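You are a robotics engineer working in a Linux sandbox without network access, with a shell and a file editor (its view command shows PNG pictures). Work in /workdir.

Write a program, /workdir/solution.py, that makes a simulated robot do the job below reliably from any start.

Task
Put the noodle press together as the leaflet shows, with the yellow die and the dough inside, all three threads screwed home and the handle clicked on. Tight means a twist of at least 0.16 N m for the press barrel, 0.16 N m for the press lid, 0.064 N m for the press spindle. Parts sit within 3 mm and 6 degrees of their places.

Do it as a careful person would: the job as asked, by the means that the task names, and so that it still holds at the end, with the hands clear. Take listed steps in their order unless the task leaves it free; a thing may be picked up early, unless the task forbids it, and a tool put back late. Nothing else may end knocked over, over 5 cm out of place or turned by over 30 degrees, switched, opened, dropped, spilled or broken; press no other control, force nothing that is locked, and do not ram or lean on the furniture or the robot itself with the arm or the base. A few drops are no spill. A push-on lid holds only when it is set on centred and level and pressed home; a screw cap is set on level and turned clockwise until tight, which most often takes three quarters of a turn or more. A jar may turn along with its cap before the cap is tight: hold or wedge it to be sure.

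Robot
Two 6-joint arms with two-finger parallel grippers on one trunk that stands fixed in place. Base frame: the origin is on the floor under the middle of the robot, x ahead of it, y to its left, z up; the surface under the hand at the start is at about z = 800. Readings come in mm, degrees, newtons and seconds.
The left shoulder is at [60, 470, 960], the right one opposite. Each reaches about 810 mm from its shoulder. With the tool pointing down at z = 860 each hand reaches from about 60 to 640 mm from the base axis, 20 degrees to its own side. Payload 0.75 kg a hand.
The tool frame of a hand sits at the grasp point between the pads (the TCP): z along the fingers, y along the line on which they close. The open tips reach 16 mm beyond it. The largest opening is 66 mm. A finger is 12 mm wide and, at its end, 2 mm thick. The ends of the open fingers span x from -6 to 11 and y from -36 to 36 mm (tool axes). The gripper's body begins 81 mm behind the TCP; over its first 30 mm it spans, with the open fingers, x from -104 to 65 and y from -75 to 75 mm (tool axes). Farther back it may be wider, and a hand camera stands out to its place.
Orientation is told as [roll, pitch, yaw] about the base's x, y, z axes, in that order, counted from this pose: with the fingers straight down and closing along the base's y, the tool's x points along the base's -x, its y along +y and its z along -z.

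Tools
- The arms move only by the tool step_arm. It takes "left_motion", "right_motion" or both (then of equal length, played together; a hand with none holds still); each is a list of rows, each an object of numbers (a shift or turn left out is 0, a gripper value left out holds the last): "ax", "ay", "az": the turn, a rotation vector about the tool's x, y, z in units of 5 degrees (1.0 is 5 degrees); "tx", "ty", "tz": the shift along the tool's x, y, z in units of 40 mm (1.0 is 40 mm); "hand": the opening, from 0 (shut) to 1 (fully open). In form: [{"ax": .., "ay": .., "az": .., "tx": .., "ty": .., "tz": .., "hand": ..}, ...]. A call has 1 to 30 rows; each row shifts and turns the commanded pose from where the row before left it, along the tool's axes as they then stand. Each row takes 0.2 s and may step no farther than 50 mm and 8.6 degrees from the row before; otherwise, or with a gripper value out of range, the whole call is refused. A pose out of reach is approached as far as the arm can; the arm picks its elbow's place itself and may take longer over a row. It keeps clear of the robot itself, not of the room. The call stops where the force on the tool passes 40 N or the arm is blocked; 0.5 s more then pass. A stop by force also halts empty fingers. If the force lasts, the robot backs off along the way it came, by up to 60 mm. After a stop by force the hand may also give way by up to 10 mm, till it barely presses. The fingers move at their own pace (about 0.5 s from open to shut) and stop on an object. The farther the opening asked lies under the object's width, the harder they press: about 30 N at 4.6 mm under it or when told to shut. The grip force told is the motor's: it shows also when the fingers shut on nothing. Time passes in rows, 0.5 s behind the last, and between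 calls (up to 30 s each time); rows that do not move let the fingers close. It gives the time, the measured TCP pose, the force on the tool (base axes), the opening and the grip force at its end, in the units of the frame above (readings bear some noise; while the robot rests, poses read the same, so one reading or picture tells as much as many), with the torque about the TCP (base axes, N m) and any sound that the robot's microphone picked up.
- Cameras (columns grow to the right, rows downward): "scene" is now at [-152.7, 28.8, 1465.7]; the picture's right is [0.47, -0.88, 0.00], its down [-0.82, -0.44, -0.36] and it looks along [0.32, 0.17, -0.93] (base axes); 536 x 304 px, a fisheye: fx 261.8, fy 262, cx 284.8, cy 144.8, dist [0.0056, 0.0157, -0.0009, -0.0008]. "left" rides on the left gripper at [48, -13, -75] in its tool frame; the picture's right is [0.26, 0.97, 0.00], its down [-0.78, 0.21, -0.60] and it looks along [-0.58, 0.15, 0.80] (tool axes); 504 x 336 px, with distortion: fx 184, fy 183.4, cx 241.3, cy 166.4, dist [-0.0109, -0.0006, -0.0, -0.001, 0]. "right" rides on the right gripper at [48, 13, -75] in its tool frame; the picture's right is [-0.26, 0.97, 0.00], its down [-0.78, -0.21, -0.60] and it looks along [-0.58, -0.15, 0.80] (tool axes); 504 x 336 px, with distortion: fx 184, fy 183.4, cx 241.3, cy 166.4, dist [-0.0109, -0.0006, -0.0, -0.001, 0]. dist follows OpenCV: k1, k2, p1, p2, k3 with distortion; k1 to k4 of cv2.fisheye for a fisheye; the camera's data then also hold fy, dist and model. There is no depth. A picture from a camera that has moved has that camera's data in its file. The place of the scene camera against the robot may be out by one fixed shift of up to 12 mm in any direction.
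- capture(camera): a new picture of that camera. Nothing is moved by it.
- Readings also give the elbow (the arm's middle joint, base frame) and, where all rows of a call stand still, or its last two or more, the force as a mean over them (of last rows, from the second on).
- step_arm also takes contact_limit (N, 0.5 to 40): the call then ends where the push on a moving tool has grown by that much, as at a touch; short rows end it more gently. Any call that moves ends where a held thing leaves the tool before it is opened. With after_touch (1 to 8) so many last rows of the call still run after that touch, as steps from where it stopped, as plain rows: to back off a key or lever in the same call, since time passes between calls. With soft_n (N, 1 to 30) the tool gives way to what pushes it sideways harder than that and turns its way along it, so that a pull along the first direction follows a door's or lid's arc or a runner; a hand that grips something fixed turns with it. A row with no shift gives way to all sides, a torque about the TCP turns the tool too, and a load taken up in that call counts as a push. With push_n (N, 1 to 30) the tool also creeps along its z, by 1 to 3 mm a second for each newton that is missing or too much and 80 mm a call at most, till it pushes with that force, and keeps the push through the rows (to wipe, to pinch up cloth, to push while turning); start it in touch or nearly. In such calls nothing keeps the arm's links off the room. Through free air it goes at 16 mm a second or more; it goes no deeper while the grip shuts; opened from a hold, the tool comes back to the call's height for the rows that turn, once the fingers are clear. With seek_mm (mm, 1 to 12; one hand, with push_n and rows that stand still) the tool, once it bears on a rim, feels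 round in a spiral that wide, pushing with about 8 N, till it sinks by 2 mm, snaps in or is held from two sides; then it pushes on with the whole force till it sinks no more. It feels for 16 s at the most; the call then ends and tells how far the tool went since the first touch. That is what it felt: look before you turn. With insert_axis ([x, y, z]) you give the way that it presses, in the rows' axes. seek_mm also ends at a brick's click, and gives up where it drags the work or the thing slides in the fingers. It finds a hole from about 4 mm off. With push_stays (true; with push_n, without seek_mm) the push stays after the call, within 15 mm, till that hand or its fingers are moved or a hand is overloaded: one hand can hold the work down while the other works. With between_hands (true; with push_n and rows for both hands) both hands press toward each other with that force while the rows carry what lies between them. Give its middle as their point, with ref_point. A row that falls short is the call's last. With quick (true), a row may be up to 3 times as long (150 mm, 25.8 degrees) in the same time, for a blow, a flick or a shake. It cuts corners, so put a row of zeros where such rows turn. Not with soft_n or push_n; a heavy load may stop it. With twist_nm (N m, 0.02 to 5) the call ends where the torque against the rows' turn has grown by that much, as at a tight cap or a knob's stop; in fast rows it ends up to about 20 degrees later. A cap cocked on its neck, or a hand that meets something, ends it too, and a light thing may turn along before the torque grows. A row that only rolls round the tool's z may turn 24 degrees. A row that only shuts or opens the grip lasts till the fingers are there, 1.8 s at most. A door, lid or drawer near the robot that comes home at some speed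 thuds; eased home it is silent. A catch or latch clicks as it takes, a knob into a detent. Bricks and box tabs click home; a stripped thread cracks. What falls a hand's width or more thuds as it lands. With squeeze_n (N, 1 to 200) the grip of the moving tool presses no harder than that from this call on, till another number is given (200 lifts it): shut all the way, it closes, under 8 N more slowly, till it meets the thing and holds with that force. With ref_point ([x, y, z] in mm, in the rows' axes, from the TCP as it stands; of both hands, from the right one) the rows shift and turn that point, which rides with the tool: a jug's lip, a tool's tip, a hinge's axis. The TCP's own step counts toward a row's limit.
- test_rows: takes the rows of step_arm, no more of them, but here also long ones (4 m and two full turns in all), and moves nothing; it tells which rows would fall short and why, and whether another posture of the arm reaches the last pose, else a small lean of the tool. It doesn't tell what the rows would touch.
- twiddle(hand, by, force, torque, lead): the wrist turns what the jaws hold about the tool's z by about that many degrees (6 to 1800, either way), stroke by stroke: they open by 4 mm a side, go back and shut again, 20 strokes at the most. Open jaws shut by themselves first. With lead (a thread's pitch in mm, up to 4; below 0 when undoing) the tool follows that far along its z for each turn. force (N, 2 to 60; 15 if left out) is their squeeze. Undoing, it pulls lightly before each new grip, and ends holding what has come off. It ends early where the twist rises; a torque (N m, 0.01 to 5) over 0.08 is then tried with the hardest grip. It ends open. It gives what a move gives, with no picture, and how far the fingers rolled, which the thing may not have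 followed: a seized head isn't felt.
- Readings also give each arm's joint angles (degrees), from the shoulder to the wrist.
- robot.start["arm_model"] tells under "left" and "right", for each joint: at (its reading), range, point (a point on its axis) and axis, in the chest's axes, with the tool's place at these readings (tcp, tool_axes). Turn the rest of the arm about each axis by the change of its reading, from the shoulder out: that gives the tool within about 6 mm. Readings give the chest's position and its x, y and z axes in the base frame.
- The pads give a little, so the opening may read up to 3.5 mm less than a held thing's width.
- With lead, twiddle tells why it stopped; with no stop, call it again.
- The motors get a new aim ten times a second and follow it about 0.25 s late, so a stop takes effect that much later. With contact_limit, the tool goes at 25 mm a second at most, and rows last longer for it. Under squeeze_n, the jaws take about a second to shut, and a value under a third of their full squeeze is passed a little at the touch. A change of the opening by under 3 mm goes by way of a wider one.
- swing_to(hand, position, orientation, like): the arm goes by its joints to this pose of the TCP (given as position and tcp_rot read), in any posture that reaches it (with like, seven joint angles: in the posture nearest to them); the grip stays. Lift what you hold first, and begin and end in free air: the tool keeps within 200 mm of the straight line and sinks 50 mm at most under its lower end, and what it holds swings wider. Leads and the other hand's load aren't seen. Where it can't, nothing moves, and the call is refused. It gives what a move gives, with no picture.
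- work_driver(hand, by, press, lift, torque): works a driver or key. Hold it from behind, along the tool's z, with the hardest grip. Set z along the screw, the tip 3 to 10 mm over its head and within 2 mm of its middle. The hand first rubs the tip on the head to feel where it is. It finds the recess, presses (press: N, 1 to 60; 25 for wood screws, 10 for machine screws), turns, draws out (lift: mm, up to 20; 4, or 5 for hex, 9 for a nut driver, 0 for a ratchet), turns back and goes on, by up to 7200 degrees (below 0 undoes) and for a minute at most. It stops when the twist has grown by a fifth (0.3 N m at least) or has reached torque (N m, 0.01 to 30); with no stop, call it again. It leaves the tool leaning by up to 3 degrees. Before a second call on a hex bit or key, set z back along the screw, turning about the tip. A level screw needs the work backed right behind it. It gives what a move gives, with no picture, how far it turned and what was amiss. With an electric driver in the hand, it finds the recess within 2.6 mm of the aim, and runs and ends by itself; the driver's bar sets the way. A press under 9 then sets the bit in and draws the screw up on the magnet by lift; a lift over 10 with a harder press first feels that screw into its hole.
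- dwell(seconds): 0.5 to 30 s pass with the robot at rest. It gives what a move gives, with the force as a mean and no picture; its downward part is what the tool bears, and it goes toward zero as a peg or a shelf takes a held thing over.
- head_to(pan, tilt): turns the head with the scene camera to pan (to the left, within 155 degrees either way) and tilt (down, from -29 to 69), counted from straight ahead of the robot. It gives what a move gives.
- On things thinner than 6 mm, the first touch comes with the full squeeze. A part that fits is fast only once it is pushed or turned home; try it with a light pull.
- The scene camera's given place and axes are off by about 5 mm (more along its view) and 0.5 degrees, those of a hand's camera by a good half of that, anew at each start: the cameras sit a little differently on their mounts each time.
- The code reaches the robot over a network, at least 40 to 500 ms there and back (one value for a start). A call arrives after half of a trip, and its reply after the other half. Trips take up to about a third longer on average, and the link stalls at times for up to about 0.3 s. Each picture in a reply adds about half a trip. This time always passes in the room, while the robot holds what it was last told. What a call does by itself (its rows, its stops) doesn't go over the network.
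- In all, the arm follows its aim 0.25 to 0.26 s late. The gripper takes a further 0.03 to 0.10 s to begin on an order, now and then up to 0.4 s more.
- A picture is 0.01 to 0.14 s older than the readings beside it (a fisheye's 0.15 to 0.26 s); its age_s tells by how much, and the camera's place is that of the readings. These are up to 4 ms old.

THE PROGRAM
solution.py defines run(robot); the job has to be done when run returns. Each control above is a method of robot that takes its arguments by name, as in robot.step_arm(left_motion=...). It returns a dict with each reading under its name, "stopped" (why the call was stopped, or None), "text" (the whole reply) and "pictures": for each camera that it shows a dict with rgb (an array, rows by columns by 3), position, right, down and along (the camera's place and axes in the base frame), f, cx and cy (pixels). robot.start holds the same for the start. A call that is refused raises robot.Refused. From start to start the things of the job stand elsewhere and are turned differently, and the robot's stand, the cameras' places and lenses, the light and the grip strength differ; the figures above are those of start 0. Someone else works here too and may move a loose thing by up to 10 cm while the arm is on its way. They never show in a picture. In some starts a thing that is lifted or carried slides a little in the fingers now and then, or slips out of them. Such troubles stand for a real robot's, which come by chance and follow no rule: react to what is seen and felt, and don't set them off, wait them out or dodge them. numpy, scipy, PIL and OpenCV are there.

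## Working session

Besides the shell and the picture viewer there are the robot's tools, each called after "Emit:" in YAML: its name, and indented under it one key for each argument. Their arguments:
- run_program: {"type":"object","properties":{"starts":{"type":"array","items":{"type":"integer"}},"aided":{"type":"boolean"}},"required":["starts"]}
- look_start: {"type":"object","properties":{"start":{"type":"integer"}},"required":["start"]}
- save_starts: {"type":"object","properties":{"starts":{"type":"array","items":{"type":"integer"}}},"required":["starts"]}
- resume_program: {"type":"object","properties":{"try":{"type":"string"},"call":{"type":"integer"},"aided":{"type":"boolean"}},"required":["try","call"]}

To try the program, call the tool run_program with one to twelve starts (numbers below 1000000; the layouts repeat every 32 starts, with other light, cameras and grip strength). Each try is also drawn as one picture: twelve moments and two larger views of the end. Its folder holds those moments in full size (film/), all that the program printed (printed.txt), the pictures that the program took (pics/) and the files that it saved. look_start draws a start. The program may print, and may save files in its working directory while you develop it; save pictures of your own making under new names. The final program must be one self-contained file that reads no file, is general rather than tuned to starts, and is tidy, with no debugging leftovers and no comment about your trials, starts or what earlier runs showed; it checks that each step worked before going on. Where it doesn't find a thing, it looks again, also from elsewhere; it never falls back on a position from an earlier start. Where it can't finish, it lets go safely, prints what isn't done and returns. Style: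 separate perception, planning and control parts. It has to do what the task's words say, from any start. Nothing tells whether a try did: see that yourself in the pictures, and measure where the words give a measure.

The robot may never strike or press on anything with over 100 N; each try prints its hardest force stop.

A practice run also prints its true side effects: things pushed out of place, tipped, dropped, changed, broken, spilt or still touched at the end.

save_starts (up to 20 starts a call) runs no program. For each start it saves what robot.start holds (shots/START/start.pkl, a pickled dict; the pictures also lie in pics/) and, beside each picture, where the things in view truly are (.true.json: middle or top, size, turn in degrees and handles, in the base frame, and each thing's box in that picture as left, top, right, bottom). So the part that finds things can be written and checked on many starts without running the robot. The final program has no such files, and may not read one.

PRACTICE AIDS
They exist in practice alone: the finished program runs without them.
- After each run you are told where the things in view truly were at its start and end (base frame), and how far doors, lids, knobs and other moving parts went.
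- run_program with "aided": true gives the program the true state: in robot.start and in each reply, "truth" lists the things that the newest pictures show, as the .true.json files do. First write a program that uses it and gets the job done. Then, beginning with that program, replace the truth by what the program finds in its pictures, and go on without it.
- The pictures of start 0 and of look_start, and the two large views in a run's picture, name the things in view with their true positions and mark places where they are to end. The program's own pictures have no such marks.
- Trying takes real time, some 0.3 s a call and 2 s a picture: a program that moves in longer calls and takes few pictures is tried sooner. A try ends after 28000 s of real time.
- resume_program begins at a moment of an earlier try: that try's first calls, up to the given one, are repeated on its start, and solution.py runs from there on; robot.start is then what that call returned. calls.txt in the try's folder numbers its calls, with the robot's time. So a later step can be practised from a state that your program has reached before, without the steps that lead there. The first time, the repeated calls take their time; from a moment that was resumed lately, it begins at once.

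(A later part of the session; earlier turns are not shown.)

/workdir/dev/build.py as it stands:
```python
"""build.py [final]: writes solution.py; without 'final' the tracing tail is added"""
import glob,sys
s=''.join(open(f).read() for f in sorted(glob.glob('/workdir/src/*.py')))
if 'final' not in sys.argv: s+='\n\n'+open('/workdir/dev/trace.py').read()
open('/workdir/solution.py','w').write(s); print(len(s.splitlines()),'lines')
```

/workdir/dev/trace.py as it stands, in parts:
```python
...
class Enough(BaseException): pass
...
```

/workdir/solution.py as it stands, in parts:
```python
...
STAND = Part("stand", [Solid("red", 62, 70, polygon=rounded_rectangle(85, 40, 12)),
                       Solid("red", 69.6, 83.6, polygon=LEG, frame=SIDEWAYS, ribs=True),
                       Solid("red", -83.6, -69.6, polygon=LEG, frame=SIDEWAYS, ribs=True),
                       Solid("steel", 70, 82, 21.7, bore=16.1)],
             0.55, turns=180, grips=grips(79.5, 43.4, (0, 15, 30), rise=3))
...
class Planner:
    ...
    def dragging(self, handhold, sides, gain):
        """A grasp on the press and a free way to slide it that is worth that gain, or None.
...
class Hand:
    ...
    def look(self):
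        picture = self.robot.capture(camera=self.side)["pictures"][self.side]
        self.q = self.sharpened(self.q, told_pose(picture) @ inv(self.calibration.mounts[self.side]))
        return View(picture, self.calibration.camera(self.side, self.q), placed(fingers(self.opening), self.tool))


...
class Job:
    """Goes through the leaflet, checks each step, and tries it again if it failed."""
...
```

View /workdir/dev/m.png

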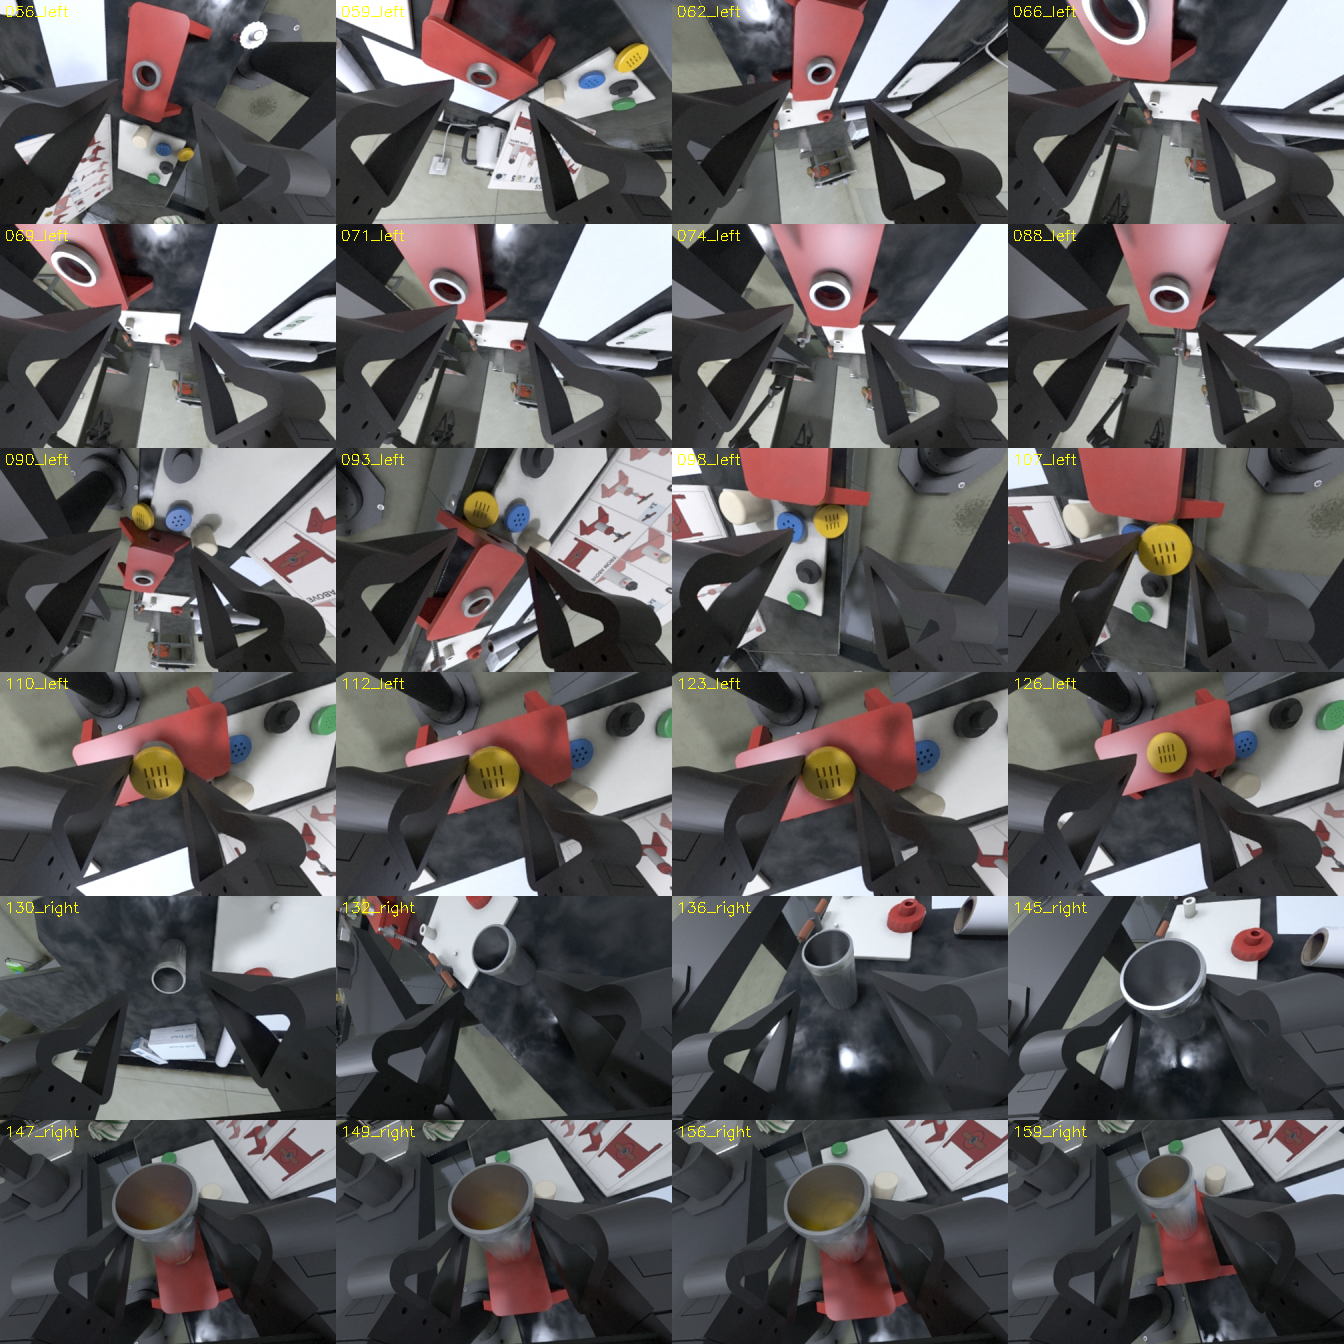

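```bash
cd /workdir; for r in runs/03[1-8]_start*; do s=${r##*start}; e=$(grep -o "edge [0-9]*" $r/log.txt | cut -c6- | tr '\n' ','); echo "L$((s%32)) $e"; done | sort -V | awk '{a[$1]=a[$1]" "$2} END{for(k in a) print k,a[k]}' | sort -V; grep -h "^dragging" runs/03[1-8]_start*/log.txt | grep -v stay | cut -c1-150 | head -50; grep -n "BASE_FRONT" src/*.py | head -3; sed -n 1,200p dev/flip.py | head -30
```

```text
L0  192,192, 192,192, 192,192, 192,192,
L1  296, 296, 300, 300,
L2  244, 244, 248,244,
L3  192, 192, 192, 192,200,200,
L4  292,292, 292,292, 292,292, 292,292,292,292, 292,292,292,292,292,292,292,292,292,292,292,292,292,292,292,292,292,
L5  352, 352, 352, 352,
L6  288, 288, 288,284, 292,
L7  292,288, 292,288,292,
L8  192, 192, 192,
L9  192, 192,192,196,196,196, 192,196, 192,196,
L10  192, 192,192, 192,192,192,192,192,
L11  192, 192, 192,192,
L12  288, 288, 292,288,
L13  192, 192,192,
L14  340,336, 340,336, 340,336,336,336,
L15  236, 236, 236,
L16  192, 192, 192,196,
L17  192, 192, 192,
L18  192, 192, 192,
L19  296, 296,296, 300,
L20  296,292, 296,292,
L21  196,
L22  248, 252,252,
L23  292,
L24  292,292, 296,
L25  340,192, 344,340,
L26  192, 192,
L27  192, 192,
L28  248,
L29  296, 300, 300,
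L30  340,340, 344,336,336,336,336,336,336,336,332,336, 344,340,340,340,340,340,340,340,340,
L31  248, 248, 248,
dragging now 10.52 by [-17.5  22.5   0. ] 4.25 left w43.4 lean0 tool-tilt0 hd0 across0.09 cpu0.8
dragging now 3.87 by [-67.5 -27.5   0. ] 0.57 left w51.2 lean0 tool-tilt0 hd0 across0.12 cpu1.0
dragging now 13.27 by [-82.5  47.5   0. ] 1.43 left w43.4 lean30 tool-tilt30 hd-111 across0.15 cpu0.8
dragging now 9.26 by [-32.5  22.5   0. ] 2.05 left w43.4 lean0 tool-tilt0 hd0 across0.06 cpu1.1
dragging now 8.91 by [-37.5  22.5   0. ] 1.45 left w43.4 lean0 tool-tilt0 hd0 across0.00 cpu1.3
dragging now 8.94 by [-32.5  27.5   0. ] 1.46 left w43.4 lean0 tool-tilt0 hd0 across0.05 cpu0.9
dragging now 4.04 by [-87.5  17.5   0. ] 0.26 left w43.4 lean0 tool-tilt0 hd0 across0.08 cpu1.6
dragging now 0.34 by [ -2.5 -47.5   0. ] 0.18 left w43.4 lean0 tool-tilt0 hd0 across0.09 cpu1.2
dragging now 12.92 by [-82.5  42.5   0. ] 1.29 left w43.4 lean30 tool-tilt30 hd-107 across0.18 cpu0.6
dragging now 5.80 by [-17.5   2.5   0. ] 2.93 left w43.4 lean0 tool-tilt0 hd0 across0.12 cpu0.8
dragging now 9.08 by [-17.5  32.5   0. ] 2.85 left w51.2 lean0 tool-tilt0 hd0 across0.01 cpu1.2
dragging now 2.68 by [-42.5 -17.5   0. ] 0.45 left w51.2 lean60 tool-tilt60 hd-65 across0.04 cpu1.7
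dragging now 12.12 by [-27.5  12.5   0. ] 9.66 right w43.4 lean30 tool-tilt30 hd61 across0.08 cpu0.7
dragging now 10.02 by [-2.5 57.5  0. ] 4.00 left w43.4 lean15 tool-tilt15 hd9 across0.11 cpu0.9
dragging now 3.82 by [  2.5 -97.5   0. ] 12.32 left w43.4 lean15 tool-tilt15 hd6 across0.08 cpu1.2
dragging now 12.68 by [-12.5  92.5   0. ] 3.97 left w51.2 lean30 tool-tilt30 hd11 across0.06 cpu0.8
dragging now 3.61 by [ 7.5 77.5  0. ] 1.53 left w51.2 lean0 tool-tilt0 hd0 across0.02 cpu1.2
dragging now 5.39 by [-32.5  42.5   0. ] 1.55 left w43.4 lean0 tool-tilt0 hd0 across0.05 cpu1.1
dragging now 9.25 by [-17.5  52.5   0. ] 2.21 left w43.4 lean0 tool-tilt0 hd0 across0.06 cpu0.9
dragging now 2.02 by [-52.5   7.5   0. ] 0.23 left w51.2 lean0 tool-tilt0 hd0 across0.09 cpu0.9
dragging now 9.25 by [-12.5  47.5   0. ] 2.63 left w43.4 lean0 tool-tilt0 hd0 across0.00 cpu1.1
dragging now 2.93 by [-47.5  12.5   0. ] 0.48 right w51.2 lean45 tool-tilt45 hd69 across0.10 cpu1.2
dragging now 2.51 by [-72.5   2.5   0. ] 0.13 left w43.4 lean0 tool-tilt0 hd0 across0.05 cpu1.5
dragging now 5.92 by [-17.5  -2.5   0. ] 3.00 left w43.4 lean0 tool-tilt0 hd0 across0.12 cpu0.9
dragging now 3.08 by [-42.5  -2.5   0. ] 0.49 right w51.2 lean60 tool-tilt60 hd94 across0.01 cpu2.3
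dragging now 9.25 by [-12.5  47.5   0. ] 2.62 left w43.4 lean0 tool-tilt0 hd0 across0.01 cpu1.8
dragging now 2.11 by [-42.5  12.5   0. ] 0.30 left w43.4 lean0 tool-tilt0 hd0 across0.02 cpu1.3
dragging now 5.43 by [-32.5  42.5   0. ] 1.56 left w43.4 lean0 tool-tilt0 hd0 across0.04 cpu1.4
dragging now 10.24 by [-17.5  22.5   0. ] 4.36 left w43.4 lean0 tool-tilt0 hd0 across0.10 cpu1.1
dragging now 4.64 by [-57.5 -12.5   0. ] 0.61 left w51.2 lean0 tool-tilt0 hd0 across0.06 cpu1.7
dragging now 13.20 by [-77.5  47.5   0. ] 1.69 left w43.4 lean30 tool-tilt30 hd-111 across0.19 cpu1.2
dragging now 2.61 by [-67.5   2.5   0. ] 0.23 left w51.2 lean0 tool-tilt0 hd0 across0.05 cpu1.9
dragging now 9.17 by [-42.5  32.5   0. ] 1.03 left w43.4 lean0 tool-tilt0 hd0 across0.01 cpu1.1
dragging now 9.17 by [-42.5  32.5   0. ] 1.03 left w43.4 lean0 tool-tilt0 hd0 across0.01 cpu1.0
dragging now 8.90 by [-7.5 27.5  0. ] 3.60 left w43.4 lean0 tool-tilt0 hd0 across0.02 cpu1.3
dragging now 1.75 by [-22.5  32.5   0. ] 0.02 left w51.2 lean0 tool-tilt0 hd0 across0.09 cpu1.9
dragging now 4.05 by [-62.5  -2.5   0. ] 0.23 left w51.2 lean0 tool-tilt0 hd0 across0.04 cpu2.0
dragging now 13.08 by [-82.5  42.5   0. ] 1.39 left w43.4 lean30 tool-tilt30 hd-107 across0.18 cpu1.0
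dragging now 3.09 by [-47.5   2.5   0. ] 0.59 left w43.4 lean0 tool-tilt0 hd0 across0.05 cpu1.5
dragging now 5.65 by [-17.5  -2.5   0. ] 2.92 left w43.4 lean0 tool-tilt0 hd0 across0.12 cpu1.1
dragging now 3.65 by [-52.5  -2.5   0. ] 0.37 right w51.2 lean60 tool-tilt60 hd94 across0.02 cpu2.3
dragging now 2.32 by [-37.5  17.5   0. ] 0.20 left w51.2 lean60 tool-tilt60 hd-122 across0.12 cpu2.4
dragging now 12.15 by [-27.5  12.5   0. ] 9.68 right w43.4 lean30 tool-tilt30 hd61 across0.08 cpu1.0
dragging now 9.25 by [-17.5  52.5   0. ] 2.23 left w43.4 lean0 tool-tilt0 hd0 across0.06 cpu1.4
dragging now 1.98 by [-47.5   7.5   0. ] 0.23 left w43.4 lean0 tool-tilt0 hd0 across0.11 cpu1.3
dragging now 5.75 by [-37.5  42.5   0. ] 1.52 left w43.4 lean0 tool-tilt0 hd0 across0.03 cpu1.7
dragging now 10.06 by [-17.5  22.5   0. ] 4.11 left w43.4 lean0 tool-tilt0 hd0 across0.10 cpu1.2
dragging now 4.25 by [-72.5 -17.5   0. ] 0.31 left w51.2 lean0 tool-tilt0 hd0 across0.05 cpu1.4
dragging now 13.28 by [-82.5  47.5   0. ] 1.43 left w43.4 lean30 tool-tilt30 hd-111 across0.16 cpu1.0
dragging now 12.19 by [-32.5  57.5   0. ] 4.32 left w43.4 lean30 tool-tilt30 hd16 across0.23 cpu1.3
src/b_models.py:201:BASE_FRONT = 182.0
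src/b_models.py:202:TRUNK = [box(-300, 125, -560, 560, 700, 900), box(-300, BASE_FRONT, -620, 620, 700, 815)]
src/d_scene.py:74:        darkening = np.ma.median(np.ma.hstack(darkening), 1).filled(0) * (BASE_FRONT + 10 < ahead) * (ahead < stand[0, 3] - 50)


_carry=Job.carry_out; FLIPPED=set()
def _topple(j,step):
    part,pl=step.part,j.planner
    hand=j.body.hand("left" if part.middle(j.scene.places[part])[1]>-20 else "right")
    views=j.body.inspect(hand,part) or j.body.inspect(hand,part)
    rests=pl.rests(part)
    def lay(side,tool,width):
        across=unit(tool[:3,1]*[1,1,0]); goals=[]
        for a in (112,-112,105,-105,100,-100):
            p=turn(across,a)@shift(z=-part.height/2); p=shift(z=-part.lowest(p))@p
            if -0.3>(p@tool)[2,2]: goals+=[((112-abs(a))/4+m,pose(s)@p) for m,s in rests[:8] if norm(s-pl.reaches[side].arm.shoulder)<720]
        return pl.placing(side,part,tool,width,goals,30)
    c,g=pl.grasp(part,lambda side,grip:lay(side,grip.tool,grip.width)[0])
    SPY.p('topple',part.name,c,G(g))
    if g is None: return
    hand=j.body.hand(g.side); j.take(hand,part,g,views); del j.scene.places[part]; hand.withdraw(50*Z); j.check_load(hand,hand.look())
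    _,where=lay(hand.side,inv(hand.load.pose),hand.load.width)
    if where is None: return
    j.body.reach(hand,shift(z=30)@where@inv(hand.load.pose)); j.lower(hand,where,12,-26)
    j.scene.places[part]=hand.tool@hand.load.pose; j.release(hand)
def _carry2(j,step):
    on=int(abs(sum(j.robot.start['left_position'])+sum(j.robot.start['right_position']))*10+.5)%3==0
    if on and step.part in (PISTON,LID) and step.part not in FLIPPED:
        FLIPPED.add(step.part); _topple(j,step)
    if on and step.part is SPINDLE: raise Enough()
    _carry(j,step)
Job.carry_out=_carry2
```

```bash
cd /workdir; grep -n "class Enough\|Enough\|cal.pkl\|shots.pkl" dev/trace.py | cut -c1-200; python3 dev/build.py; cat >> solution.py <<'EOF'

_carry=Job.carry_out
def _carry2(j,step):
    j.body.hands['left'].look()
    j.planner.dragging(STAND,['left','right'],1.5)
    raise Enough()
Job.carry_out=_carry2
EOF
```

```text
6:class Enough(BaseException): pass
16:            if s.t>2600: raise Enough()
96:    except Enough: builtins.print('cut short')
101:        pickle.dump(SPY.shots,open('shots.pkl','wb'))
103:            c=SPY.job.calibration; pickle.dump(dict(state=c.state,cov=c.covariance,mounts=c.mounts,truth=SPY.truth,start={k:v for k,v in robot.start.items() if k!='pictures'},ground=SPY.job.scene.
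2774 lines
```

Emit:
run_program:
  starts: [1017,217,249,281]
  aided: true

```text
start 1017: the program ran to its end; ended at 136 s after 47 calls; force stops 0; side effects: none; picture: runs/040_start1017/film.png
truly, at the start (base frame, mm): noodle press stand middle [479.0, 63.0, 841.0], turned -93.0 degrees; yellow noodle die middle [363.0, 265.0, 814.0], turned 87.0 degrees; dough log middle [483.0, 231.0, 835.0], turned -80.0 degrees; press piston middle [399.0, 342.0, 822.0], turned -162.0 degrees; press barrel middle [475.0, -368.0, 850.0], turned 135.0 degrees; press lid middle [554.0, -205.0, 825.0], turned -127.0 degrees; press spindle middle [365.0, -13.0, 846.0], turned -3.0 degrees; press handle middle [381.0, -220.0, 826.0], turned -98.0 degrees; blue noodle die middle [423.0, 268.0, 818.0], turned -91.0 degrees; white draining board middle [469.0, 342.0, 805.0], turned -91.0 degrees; white draining board middle [475.0, -175.0, 820.0], turned -90.0 degrees; green noodle die middle [426.0, 418.0, 818.0], turned -91.0 degrees
truly, at the end (base frame, mm): noodle press stand middle [479.0, 63.0, 841.0], turned -93.0 degrees; yellow noodle die middle [363.0, 265.0, 814.0], turned 87.0 degrees; dough log middle [483.0, 231.0, 835.0], turned -80.0 degrees; press piston middle [399.0, 342.0, 822.0], turned -162.0 degrees; press barrel middle [475.0, -368.0, 850.0], turned 135.0 degrees; press lid middle [554.0, -205.0, 825.0], turned -127.0 degrees; press spindle middle [365.0, -13.0, 846.0], turned -3.0 degrees; press handle middle [381.0, -220.0, 826.0], turned -98.0 degrees; blue noodle die middle [423.0, 268.0, 818.0], turned -91.0 degrees; white draining board middle [469.0, 342.0, 805.0], turned -91.0 degrees; large folded baking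 paper sheet middle [682.0, 25.0, 800.0], its own corners [[603.0, -155.0, 800.0], [603.0, -155.0, 800.0], [602.0, 205.0, 800.0], [602.0, 205.0, 800.0]], 52% lying open; white draining board middle [475.0, -175.0, 820.0], turned -90.0 degrees; green noodle die middle [426.0, 418.0, 818.0], turned -91.0 degrees; noodle press leaflet middle [690.0, 435.0, 933.0], turned -90.0 degrees
truly, parts that move: kettle switch turns from 0 (shut) to 14 (open) degrees: 0 at the start, 0 to 0 on the way, 0 at the end; kettle lid turns from 0 (shut) to 82 (open) degrees: -0 at the start, -0 to -0 on the way, -0 at the end
cut short

start 217: the program ran to its end; ended at 124 s after 47 calls; force stops 0; side effects: none; picture: runs/040_start217/film.png
truly, at the start (base frame, mm): noodle press stand middle [479.0, 63.0, 841.0], turned -93.0 degrees; yellow noodle die middle [363.0, 265.0, 814.0], turned 87.0 degrees; dough log middle [483.0, 231.0, 835.0], turned -80.0 degrees; press piston middle [399.0, 342.0, 822.0], turned -162.0 degrees; press barrel middle [475.0, -368.0, 850.0], turned 135.0 degrees; press lid middle [554.0, -205.0, 825.0], turned -127.0 degrees; press spindle middle [365.0, -13.0, 846.0], turned -3.0 degrees; press handle middle [381.0, -220.0, 826.0], turned -98.0 degrees; blue noodle die middle [423.0, 268.0, 818.0], turned -91.0 degrees; white draining board middle [475.0, -175.0, 820.0], turned -90.0 degrees; white draining board middle [469.0, 342.0, 805.0], turned -91.0 degrees; green noodle die middle [426.0, 418.0, 818.0], turned -91.0 degrees
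truly, at the end (base frame, mm): noodle press stand middle [479.0, 63.0, 841.0], turned -93.0 degrees; yellow noodle die middle [363.0, 265.0, 814.0], turned 87.0 degrees; dough log middle [483.0, 231.0, 835.0], turned -80.0 degrees; press piston middle [399.0, 342.0, 822.0], turned -162.0 degrees; press barrel middle [475.0, -368.0, 850.0], turned 135.0 degrees; press lid middle [554.0, -205.0, 825.0], turned -127.0 degrees; press spindle middle [365.0, -13.0, 846.0], turned -3.0 degrees; press handle middle [381.0, -220.0, 826.0], turned -98.0 degrees; blue noodle die middle [423.0, 268.0, 818.0], turned -91.0 degrees; white draining board middle [469.0, 342.0, 805.0], turned -91.0 degrees; large folded baking paper sheet middle [682.0, 25.0, 800.0], its own corners [[603.0, -155.0, 800.0], [603.0, -155.0, 800.0], [602.0, 205.0, 800.0], [602.0, 205.0, 800.0]], 52% lying open; white draining board middle [475.0, -175.0, 820.0], turned -90.0 degrees; green noodle die middle [426.0, 418.0, 818.0], turned -91.0 degrees; noodle press leaflet middle [690.0, 435.0, 933.0], turned -90.0 degrees
truly, parts that move: kettle switch turns from 0 (shut) to 14 (open) degrees: 0 at the start, 0 to 0 on the way, 0 at the end; kettle lid turns from 0 (shut) to 82 (open) degrees: -0 at the start, -0 to -0 on the way, -0 at the end
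cut short

start 249: the program ran to its end; ended at 127 s after 47 calls; force stops 0; side effects: none; picture: runs/040_start249/film.png
truly, at the start (base frame, mm): noodle press stand middle [479.0, 63.0, 841.0], turned -93.0 degrees; yellow noodle die middle [363.0, 265.0, 814.0], turned 87.0 degrees; dough log middle [483.0, 231.0, 835.0], turned -80.0 degrees; press piston middle [399.0, 342.0, 822.0], turned -162.0 degrees; press barrel middle [475.0, -368.0, 850.0], turned 135.0 degrees; press lid middle [554.0, -205.0, 825.0], turned -127.0 degrees; press spindle middle [365.0, -13.0, 846.0], turned -3.0 degrees; press handle middle [381.0, -220.0, 826.0], turned -98.0 degrees; white draining board middle [475.0, -175.0, 820.0], turned -90.0 degrees; blue noodle die middle [423.0, 268.0, 818.0], turned -91.0 degrees; white draining board middle [469.0, 342.0, 805.0], turned -91.0 degrees; green noodle die middle [426.0, 418.0, 818.0], turned -91.0 degrees
truly, at the end (base frame, mm): noodle press stand middle [479.0, 63.0, 841.0], turned -93.0 degrees; yellow noodle die middle [363.0, 265.0, 814.0], turned 87.0 degrees; dough log middle [483.0, 231.0, 835.0], turned -80.0 degrees; press piston middle [399.0, 342.0, 822.0], turned -162.0 degrees; press barrel middle [475.0, -368.0, 850.0], turned 135.0 degrees; press lid middle [554.0, -205.0, 825.0], turned -127.0 degrees; press spindle middle [365.0, -13.0, 846.0], turned -3.0 degrees; press handle middle [381.0, -220.0, 826.0], turned -98.0 degrees; blue noodle die middle [423.0, 268.0, 818.0], turned -91.0 degrees; white draining board middle [469.0, 342.0, 805.0], turned -91.0 degrees; large folded baking paper sheet middle [682.0, 25.0, 800.0], its own corners [[603.0, -155.0, 800.0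], [603.0, -155.0, 800.0], [602.0, 205.0, 800.0], [602.0, 205.0, 800.0]], 52% lying open; white draining board middle [475.0, -175.0, 820.0], turned -90.0 degrees; green noodle die middle [426.0, 418.0, 818.0], turned -91.0 degrees; noodle press leaflet middle [690.0, 435.0, 933.0], turned -90.0 degrees
truly, parts that move: kettle switch turns from 0 (shut) to 14 (open) degrees: 0 at the start, 0 to 0 on the way, 0 at the end; kettle lid turns from 0 (shut) to 82 (open) degrees: -0 at the start, -0 to -0 on the way, -0 at the end
cut short

start 281: the program ran to its end; ended at 131 s after 47 calls; force stops 0; side effects: none; picture: runs/040_start281/film.png
truly, at the start (base frame, mm): noodle press stand middle [479.0, 63.0, 841.0], turned -93.0 degrees; yellow noodle die middle [363.0, 265.0, 814.0], turned 87.0 degrees; dough log middle [483.0, 231.0, 835.0], turned -80.0 degrees; press piston middle [399.0, 342.0, 822.0], turned -162.0 degrees; press barrel middle [475.0, -368.0, 850.0], turned 135.0 degrees; press lid middle [554.0, -205.0, 825.0], turned -127.0 degrees; press spindle middle [365.0, -13.0, 846.0], turned -3.0 degrees; press handle middle [381.0, -220.0, 826.0], turned -98.0 degrees; white draining board middle [475.0, -175.0, 820.0], turned -90.0 degrees; blue noodle die middle [423.0, 268.0, 818.0], turned -91.0 degrees; white draining board middle [469.0, 342.0, 805.0], turned -91.0 degrees; green noodle die middle [426.0, 418.0, 818.0], turned -91.0 degrees; large folded baking paper sheet middle [682.0, 25.0, 800.0], its own corners [[603.0, -155.0, 800.0], [603.0, -155.0, 800.0], [602.0, 205.0, 800.0], [602.0, 205.0, 800.0]], 52% lying open
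truly, at the end (base frame, mm): noodle press stand middle [479.0, 63.0, 841.0], turned -93.0 degrees; yellow noodle die middle [363.0, 265.0, 814.0], turned 87.0 degrees; dough log middle [483.0, 231.0, 835.0], turned -80.0 degrees; press piston middle [399.0, 342.0, 822.0], turned -162.0 degrees; press barrel middle [475.0, -368.0, 850.0], turned 135.0 degrees; press lid middle [554.0, -205.0, 825.0], turned -127.0 degrees; press spindle middle [365.0, -13.0, 846.0], turned -3.0 degrees; press handle middle [381.0, -220.0, 826.0], turned -98.0 degrees; blue noodle die middle [423.0, 268.0, 818.0], turned -91.0 degrees; white draining board middle [469.0, 342.0, 805.0], turned -91.0 degrees; large folded baking paper sheet middle [682.0, 25.0, 800.0], its own corners [[603.0, -155.0, 800.0], [603.0, -155.0, 800.0], [602.0, 205.0, 800.0], [602.0, 205.0, 800.0]], 52% lying open; white draining board middle [475.0, -175.0, 820.0], turned -90.0 degrees; green noodle die middle [426.0, 418.0, 818.0], turned -91.0 degrees; noodle press leaflet middle [690.0, 435.0, 933.0], turned -90.0 degrees
truly, parts that move: kettle switch turns from 0 (shut) to 14 (open) degrees: 0 at the start, 0 to 0 on the way, 0 at the end; kettle lid turns from 0 (shut) to 82 (open) degrees: -0 at the start, -0 to -0 on the way, -0 at the end
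cut short
```

```bash
cd /workdir && cp final_039.py solution.py && md5sum solution.py && ls runs | tail -20 && grep "edge\|dragging" runs/040_*/log.txt | head -30
```

```text
5adf52b3e7973edcc86519fb85db0c6f  solution.py
038_start208
038_start209
038_start210
038_start211
039_start1012
039_start1013
039_start1014
039_start1015
039_start1016
039_start1017
039_start1018
039_start1019
039_start1020
039_start1021
039_start1022
039_start1023
040_start1017
040_start217
040_start249
040_start281
runs/040_start1017/log.txt:__init__ edge 344.0 cpu1.1
runs/040_start1017/log.txt:dragging now 12.93 by [-77.5  42.5   0. ] 1.59 left w43.4 lean30 tool-tilt30 hd-107 across0.20 cpu0.5
runs/040_start217/log.txt:__init__ edge 344.0 cpu1.1
runs/040_start217/log.txt:dragging now 12.93 by [-77.5  42.5   0. ] 1.59 left w43.4 lean30 tool-tilt30 hd-107 across0.20 
runs/040_start249/log.txt:__init__ edge 340.0 cpu0.8
runs/040_start249/log.txt:dragging now 12.69 by [-52.5  52.5   0. ] 2.96 right w43.4 lean30 tool-tilt30 hd42 across0.04 cpu0.6
runs/040_start281/log.txt:__init__ edge 344.0 cpu1.1
runs/040_start281/log.txt:dragging now 12.94 by [-77.5  42.5   0. ] 1.60 left w43.4 lean30 tool-tilt30 hd-107 across0.20 cpu0.5
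```

```bash
cd /workdir && grep -n "class Ground" -A 150 src/d_scene.py | head -220
```

```text
51:class Ground:
52-    """A map of the counter from the hands' views: where it is bare or plain, and where its front edge runs."""
53-    CELL = 4.0
54-    XS, YS = np.arange(132, 780, CELL), np.arange(-520, 760, CELL)
55-
56-    def __init__(self, views, screens, stand):
57-        self.cells = np.stack(np.meshgrid(self.XS, self.YS, [COUNTER + 3], indexing="ij"), -1)[:, :, 0]
58-        lights, edges = [], []
59-        for view in views:
60-            light, uv = blur(view.rgb.max(2).astype(np.float32), 0.7), view.project(self.cells)
61-            hidden = (sample(view.covered(view.screens + screens), uv) > 0) | ((uv < 0) | (uv > view.size - 1)).any(-1)
62-            hidden |= (self.cells - view.eye) @ view.camera[:3, 2] < 20
63-            lights.append(np.ma.array(sample(light / np.percentile(light, 97), uv), mask=hidden))
64-            steep = np.linalg.norm(np.dstack(gradients(blur(view.lab, 0.7))), axis=2)
65-            edges.append(np.ma.array(cv2.dilate(sample(steep, uv), np.ones((3, 3))), mask=hidden))
66-        lights = np.ma.stack(lights)
67-        middling = np.ma.median(lights, 0)
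68-        known = np.float32(~np.ma.getmaskarray(middling))
69-        filled = np.where(known, middling.filled(0), (blur(middling.filled(0) * known, 4) + 1e-3) / (blur(known, 4) + 1e-3))
70-        self.bright = cv2.morphologyEx(np.uint8(filled > 0.5), cv2.MORPH_OPEN, np.ones((3, 3)))
71-
72-        darkening = np.ma.log((lights[:, :-2] + 0.05) / (lights[:, 2:] + 0.05))[:, :, np.abs(self.YS - 100) < 400]
73-        ahead = self.XS[1:-1]
74-        darkening = np.ma.median(np.ma.hstack(darkening), 1).filled(0) * (BASE_FRONT + 10 < ahead) * (ahead < stand[0, 3] - 50)
75-        self.edge = ahead[darkening.argmax()] if darkening.max() > 0.15 else BASE_FRONT + 10
76-        self.bright[self.XS < self.edge + 8] = 0
77-        self.plain = np.ma.median(np.ma.stack(edges), 0).filled(np.inf) < 5
78-
79-    def renew(self, later):
80-        """Takes over from a later map what has become plain."""
81-        self.bright[later.plain] = later.bright[later.plain]
82-        self.plain |= later.plain
83-
84-    @cached_property
85-    def clutter(self):
86-        """Where other things may stand: at the back of the counter, and the higher the farther back."""
87-        slope = [(285, 0), (285, 55), (365, 115), (900, 115), (900, 0)]
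88-        return [Hull([(self.edge + x, y, COUNTER + z) for x, z in slope for y in (-1500, 1500)]),
89-                box(self.edge + 470, 1500, -1500, 1500, 0, COUNTER + 300)]
90-
91-    @property
92-    def rooms(self):
93-        return self._extents(self.bright == 0) - self._extents(self.bright)
94-
95-    def _extents(self, mask):
96-        """For each cell, how far the mask reaches round it."""
97-        return self.CELL * cv2.distanceTransform(np.pad(np.uint8(mask), 1), cv2.DIST_L2, 5)[1:-1, 1:-1]
98-
99-    def level_spots(self, radius):
100-        """Places on the counter or on a board that are plain that far round."""
101-        ahead = self.cells[..., 0]
102-        spots = np.dstack([self.cells[..., :2], COUNTER + BOARD * self.bright])
103-        wanted = (self._extents(self.plain) > radius) & (ahead > max(self.edge + 35, BASE_FRONT + 60)) & (ahead < self.edge + 360)
104-        return spots[::3, ::3][wanted[::3, ::3]]
105-
106-    def _at(self, image, points):
107-        return image[tuple(np.clip(np.round((points[..., k] - steps[0]) / self.CELL).astype(int), 0, len(steps) - 1)
108-                           for k, steps in enumerate((self.XS, self.YS)))]
109-
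110-    def room(self, points, overhang=0.0):
111-        """How far the bare counter reaches round the points; below zero on a board or over the edge."""
112-        return np.minimum(self._at(self.rooms, points), points[..., 0] - self.edge + overhang)
113-
114-    def over_board(self, part, where):
115-        return self._at(self.bright, apply(where, part.skin)).mean() > 0.6
116-
117-    def way_up(self, part, where):
118-        """Of a pose and the overturned one, that which rests better on the floor."""
119-        level = COUNTER + BOARD * self.over_board(part, where)
120-        return min(where, part.overturned(where), key=lambda posture: abs(part.lowest(posture) - level))
121-
122-    def floor(self, points, part, where):
123-        """The height of the floor under the points, judged by a part that rests on it or on a board."""
124-        on_board = self.over_board(part, where) and not 8 < tilt(where) < 70
125-        return part.lowest(where) + BOARD * self._at(self.bright, points) * (not on_board)
126-
127-
128-class Scene:
129-    """What is known of the things on the counter."""
130-    DOUBT = 0.04        # a thing seen from afar may score that much less
131-
132-    def __init__(self, calibration):
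133-        self.calibration = calibration
134-        self.places = {}        # loose things: their poses
135-        self.fitted = {}        # parts on the press: their poses in the stand's frame
136-        self.fast = []          # those of them that are screwed home
137-        self.misses = []        # parts that a close look did not find, and where
138-        self.elusive = set()    # parts on which the fingers closed in vain
139-        self.ground = None
140-
141-    @property
142-    def stand(self):
143-        return self.calibration.stand()
144-
145-    def landmark(self):
146-        """The stand and what is fast on it, in the stand's frame."""
147-        return STAND.solids + [solid for part in self.fast for solid in placed(part.solids, self.fitted[part])]
148-
149-    def others(self, *without):
150-        """The solids of all things but the landmark."""
151-        poses = {**self.places, **{part: self.stand @ where for part, where in self.fitted.items() if part not in self.fast}}
152-        return [solid for part, where in poses.items() if part not in without for solid in placed(part.solids, where)]
153-
154-    def things(self, *without):
155-        return placed(self.landmark(), self.stand) + self.others(*without)
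156-
157-    def obstacles(self, *without):
158-        """What to keep clear of on the way: the things, what lies low on the counter, and what stands at its back."""
159-        if self.ground is None:
160-            return self.things(*without) + [box(0, 1500, -1500, 1500, 0, COUNTER + 112)]
161-        return self.things(*without) + [box(0, 1500, -1500, 1500, 0, COUNTER + 28)] + self.ground.clutter
162-
163-    def note_loss(self, part, where):
164-        """Notes where to look first for a part that left the hand at that pose: on the press, or on the counter below."""
165-        step, on_stand = STEP_OF[part], inv(self.stand) @ where
166-        if norm(part.middle(on_stand)[:2]) < (8 if step.inside else 30):
167-            self.fitted[part] = shift(z=step.rest) @ turn(Z, heading(on_stand[:3, 0]))
168-        else:
169-            self.places[part] = shift(z=COUNTER - part.lowest(where)) @ where
170-
171-    def find_press(self, view, carried):
172-        """The fit of the landmark in a view; the search widens till it is found."""
173-        stand, landmark, screens, fits = self.stand, self.landmark(), self.others() + carried, []
174-        for guess in (lambda: stand, lambda: search_stand(view, STAND.solids, stand, 36),
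175-                      lambda: find_large(view, STAND, [stand[:3, 3]], 120, carried).pose):
176-            where = guess()
177-            fits.append(refine([view], landmark, where @ turn(Z, 180 * (where[:3, 0] @ stand[:3, 0] < 0)), screens=screens))
178-            if fits[-1].score > STAND.sure + 0.15:
179-                break
180-        return max(fits, key=lambda fit: fit.score)
181-
182-    def track(self, part, view, where):
183-        """Where a part that is being screwed on stands now, or None."""
184-        screens = placed(self.landmark(), self.stand)
185-        fit = refine([view], part.solids, where, (4, 4, 3, 0.7, 0.7, 10), (5, 3, 2, 1.5, 1, 0.8), screens)
186-        return pose(levelled(part, fit.pose)[:3, 3], where) if fit.score > 0.3 else None
187-
188-    def find_on_press(self, step, view, seat):
189-        """The fit of a part that was set on, in the stand's frame; seat is the stand's pose in that view."""
190-        part, spin = step.part, pose(rotation=self.fitted[step.part])
191-        screens = placed(self.landmark(), seat) + self.others(*self.fitted)
192-        levels = [step.home] if step.inside else np.linspace(step.home, step.rim, int((step.rim - step.home) / 7) + 2)
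193-        fits = [refine([view], part.solids, seat @ shift(z=level) @ spin, (1.5, 1.5, 4, 3, 3, 10), (3, 2, 1.5, 1, 0.8), screens)
194-                for level in levels]
195-        best = max(fits, key=lambda fit: fit.score)
196-        where = part.overturned(best.pose) if part is DIE and plug_on_top(view, best.pose) else best.pose
197-        return Fit(inv(seat) @ where, best.score, best.share)
198-
199-    def take_stock(self, parts, searched, views):
200-        for part in parts:
201-            fit = self.find(part, searched, views)
```

```bash
cd /workdir && cat runs/040_start1017/log.txt | head -40; ls runs/039_start1017; wc -l runs/039_start1017/calls.txt; cat runs/039_start1017/printed.txt | head -40
```

```text
  #1 1.7 dwel {'seconds': 1} [324.0, 140.9, 1046.8] [0.7, 0.5, -0.2] F [0.4, -0.7, 1.5] T [-0.02, 0.04, -0.01] o 66.1 0.2  
  #2 capture right 0
  #3 capture left 1
  #4 6.7 step {'left_mo': 12} [270.9, 471.4, 1134.4] [-0.5, -1.6, -0.2] F [2.9, -0.1, 1.0] T [-0.01, -0.11, 0.03] o 66.1 0.0  
  #5 10.5 step {'right_m': 14} [270.7, -470.1, 1134.5] [0.8, -1.4, 0.0] F [2.0, 0.3, 1.3] T [-0.01, -0.08, 0.0] o 66.1 0.1  
  #6 head_to {'pan': 8, 'tilt': 46}
  #7 13.8 dwel {'seconds': 0.5} [269.7, 471.3, 1134.0] [-0.5, -1.4, -0.2] F [1.5, -1.1, 0.2] T [-0.03, -0.09, 0.02] o 66.1 0.0  
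  #8 capture scene 2
find_large stand s0.70 [497.1  73.1 801.2] y86 cpu2.1
find_large leaflet s0.89 [699.4 441.2 807.1] y-0 cpu1.0
  #9 19.7 step {'right_m': 6} [291.7, -418.3, 1145.5] [0.2, 9.0, 0.1] F [-1.9, -0.1, -3.2] T [-0.05, -0.13, -0.02] o 66.1 0.0  
  #10 capture right 3
  #11 23.0 step {'right_m': 8} [289.6, -421.1, 1151.2] [0.8, -24.0, -0.6] F [2.3, 0.1, 2.8] T [-0.01, 0.09, -0.01] o 66.1 0.1  
  #12 capture right 4
  #13 26.9 step {'right_m': 11} [293.0, -166.9, 1147.9] [0.7, -22.4, 0.1] F [-1.6, -2.8, -2.7] T [0.1, -0.01, 0.05] o 66.1 0.1  
  #14 capture right 5
  #15 30.0 step {'right_m': 7} [288.6, -170.8, 1147.8] [1.5, 8.8, 0.3] F [-2.7, -3.2, -3.7] T [0.08, -0.09, -0.03] o 66.1 0.1  
  #16 capture right 6
  #17 33.8 step {'right_m': 10} [454.9, -59.1, 1047.0] [24.4, -20.7, 26.5] F [-2.4, -2.3, -1.2] T [-0.08, 0.06, 0.03] o 66.1 0.1  
  #18 capture right 7
find_press s0.87 sh0.93 d[-22.5  27.4 -25.    1.6   1.7   2.7] at[497.1  73.1] y86.5 T[479  63 841] t0 y-93 z0 
  #19 39.2 step {'right_m': 16} [383.1, 32.7, 985.6] [21.6, -19.4, -29.5] F [-2.7, -5.2, -2.0] T [0.1, -0.03, 0.0] o 66.1 0.1  
  #20 capture right 8
find_press s0.88 sh0.94 d[-2.9 -2.4  0.3  0.   0.  -0.5] at[485.8  59.1] y86.7 T[479  63 841] t0 y-93 z0 
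  #21 45.2 step {'right_m': 20} [467.6, -20.1, 975.5] [-26.5, 36.7, -135.8] F [4.6, 3.9, -0.2] T [-0.08, 0.07, 0.1] o 66.1 0.1  
  #22 capture right 9
find_press s0.89 sh0.85 d[ 1.4  1.6 -0.3  0.5 -0.9  0.1] at[486.9  60.1] y86.8 T[479  63 841] t0 y-93 z0 
route 3 
  #23 53.5 step {'right_m': 30} [413.5, 8.6, 1005.8] [13.9, -21.0, -2.0] F [-4.3, -6.8, -2.4] T [0.11, -0.04, 0.0] o 66.1 0.0  
  #24 56.4 step {'right_m': 10} [407.9, 15.3, 978.5] [-1.6, -28.7, 22.7] F [0.7, 1.1, 2.7] T [-0.04, 0.09, -0.04] o 66.1 0.0  
  #25 capture right 10
find_press s0.90 sh0.92 d[-0.3 -0.7 -0.5  0.1 -0.4 -0.1] at[487.   60.3] y87.1 T[479  63 841] t0 y-93 z0 
  #26 61.7 step {'right_m': 16} [482.2, -28.9, 974.6] [0.9, -29.4, 82.5] F [-3.8, -3.7, -1.2] T [-0.01, -0.06, 0.0] o 66.1 0.1  
  #27 capture right 11
find_press s0.82 sh0.85 d[ 0.1 -0.  -0.7 -0.7 -0.2  0.3] at[486.7  59.9] y87.1 T[479  63 841] t0 y-93 z0 
  #28 67.3 step {'right_m': 18} [262.1, -467.7, 1129.0] [1.4, 1.8, 1.9] F [3.5, 0.1, 2.2] T [0.07, -0.03, 0.0] o 66.1 0.0  
  #29 69.6 step {'left_mo': 6} [292.3, 419.2, 1145.8] [-0.3, 8.9, -0.1] F [-1.9, -0.6, -2.1] T [0.03, -0.12, 0.02] o 66.1 0.1  
  #30 capture left 12
  #31 72.9 step {'left_mo': 8} [289.4, 420.0, 1149.3] [-0.5, -23.5, 0.2] F [3.0, 0.3, 2.1] T [-0.05, 0.1, 0.0] o 66.1 0.0  
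  #32 capture left 13
calls.txt
film
film.png
pics
printed.txt
solution.py
587 runs/039_start1017/calls.txt
handle: it does not go on
The press is put together.
```

```bash
cd /workdir && grep -n "ground\.\|Ground(" src/*.py | head -40; grep -n "def \|^class " src/g_job.py
```

```text
src/d_scene.py:161:        return self.things(*without) + [box(0, 1500, -1500, 1500, 0, COUNTER + 28)] + self.ground.clutter
src/d_scene.py:210:            centres = tiles((self.ground.edge - 10, self.ground.edge + 440), (-460, 660), size) + [apply(self.stand, 70 * Z)]
src/e_planning.py:252:                        lambda points: ground.floor(points, part, where), ground.clutter) - excused)
src/e_planning.py:272:                                                    lambda points: COUNTER + BOARD * (ground.room(points, 1000) < 4), ground.clutter)
src/e_planning.py:330:        spots = ground.level_spots(radius + 4)
src/e_planning.py:338:            cost += ramp(gap, 55, 15) + ramp(spot[0] - ground.edge, 110, 35) + norm(spot - self.scene.stand[:3, 3]) / 500
src/e_planning.py:412:        tools = [pose((self.scene.ground.edge + 110, y, COUNTER + height), aimed(across, lean, spin))
src/e_planning.py:492:        rooms = ground.room(feet + shares[:, None, None, None] * ways[:, None], overhang).min(2)
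src/e_planning.py:494:        costs += ramp(ground.room(feet + ways[:, None]).min(1), 8, -16)
src/f_control.py:375:        scene.ground = Ground(views, scene.things(), scene.stand)
src/f_control.py:386:                target = np.array([self.scene.ground.edge + ahead, y + aside, COUNTER + 40])
src/f_control.py:401:        self.scene.ground.renew(Ground(views[1:], self.scene.things(), self.scene.stand))
src/f_control.py:421:                    scene.places[part] = scene.ground.way_up(part, scene.places[part])
10:class Job:
14:    def __init__(self, robot):
21:    def work(self):
29:    def attempt(self, name, action, *arguments):
45:    def recover(self):
59:    def let_go(self):
65:    def carry_out(self, step):
84:    def fetch(self, step):
112:    def hand_over(self, step, giver):
132:    def take(self, hand, part, grasp, views):
152:    def close_on(self, hand, grasp):
159:    def check_load(self, hand, view):
167:    def release(self, hand):
172:    def put_down(self, hand):
183:    def lower(self, hand, where, free, end, within=np.inf):
188:        def miss():
191:        def tool(height):
206:    def sight(self, hand, refit=True):
214:    def come_to(self, hand, tool_at):
226:    def line_up(self, step, hand):
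242:    def set_on(self, step, hand):
253:    def probe(self, step, hand, target, aim, end):
259:    def seen_on(self, step, hand):
263:    def insert(self, step, hand, seat, spin):
278:    def find_hole(self, step, hand, seat, spin):
280:        def level(q):
299:    def measure(self, step, hand):
312:    def check_seat(self, step, hand):
324:    def screw(self, step):
340:    def turn(self, step, hand, grip, pace, twist):
362:    def centre(self, step, hand, grasp):
371:    def click(self, step):
388:    def make_room(self, step, gain=1.5):
405:    def reach_round(self, hand, grasp):
409:        def poised(press):
419:def run(robot):
```

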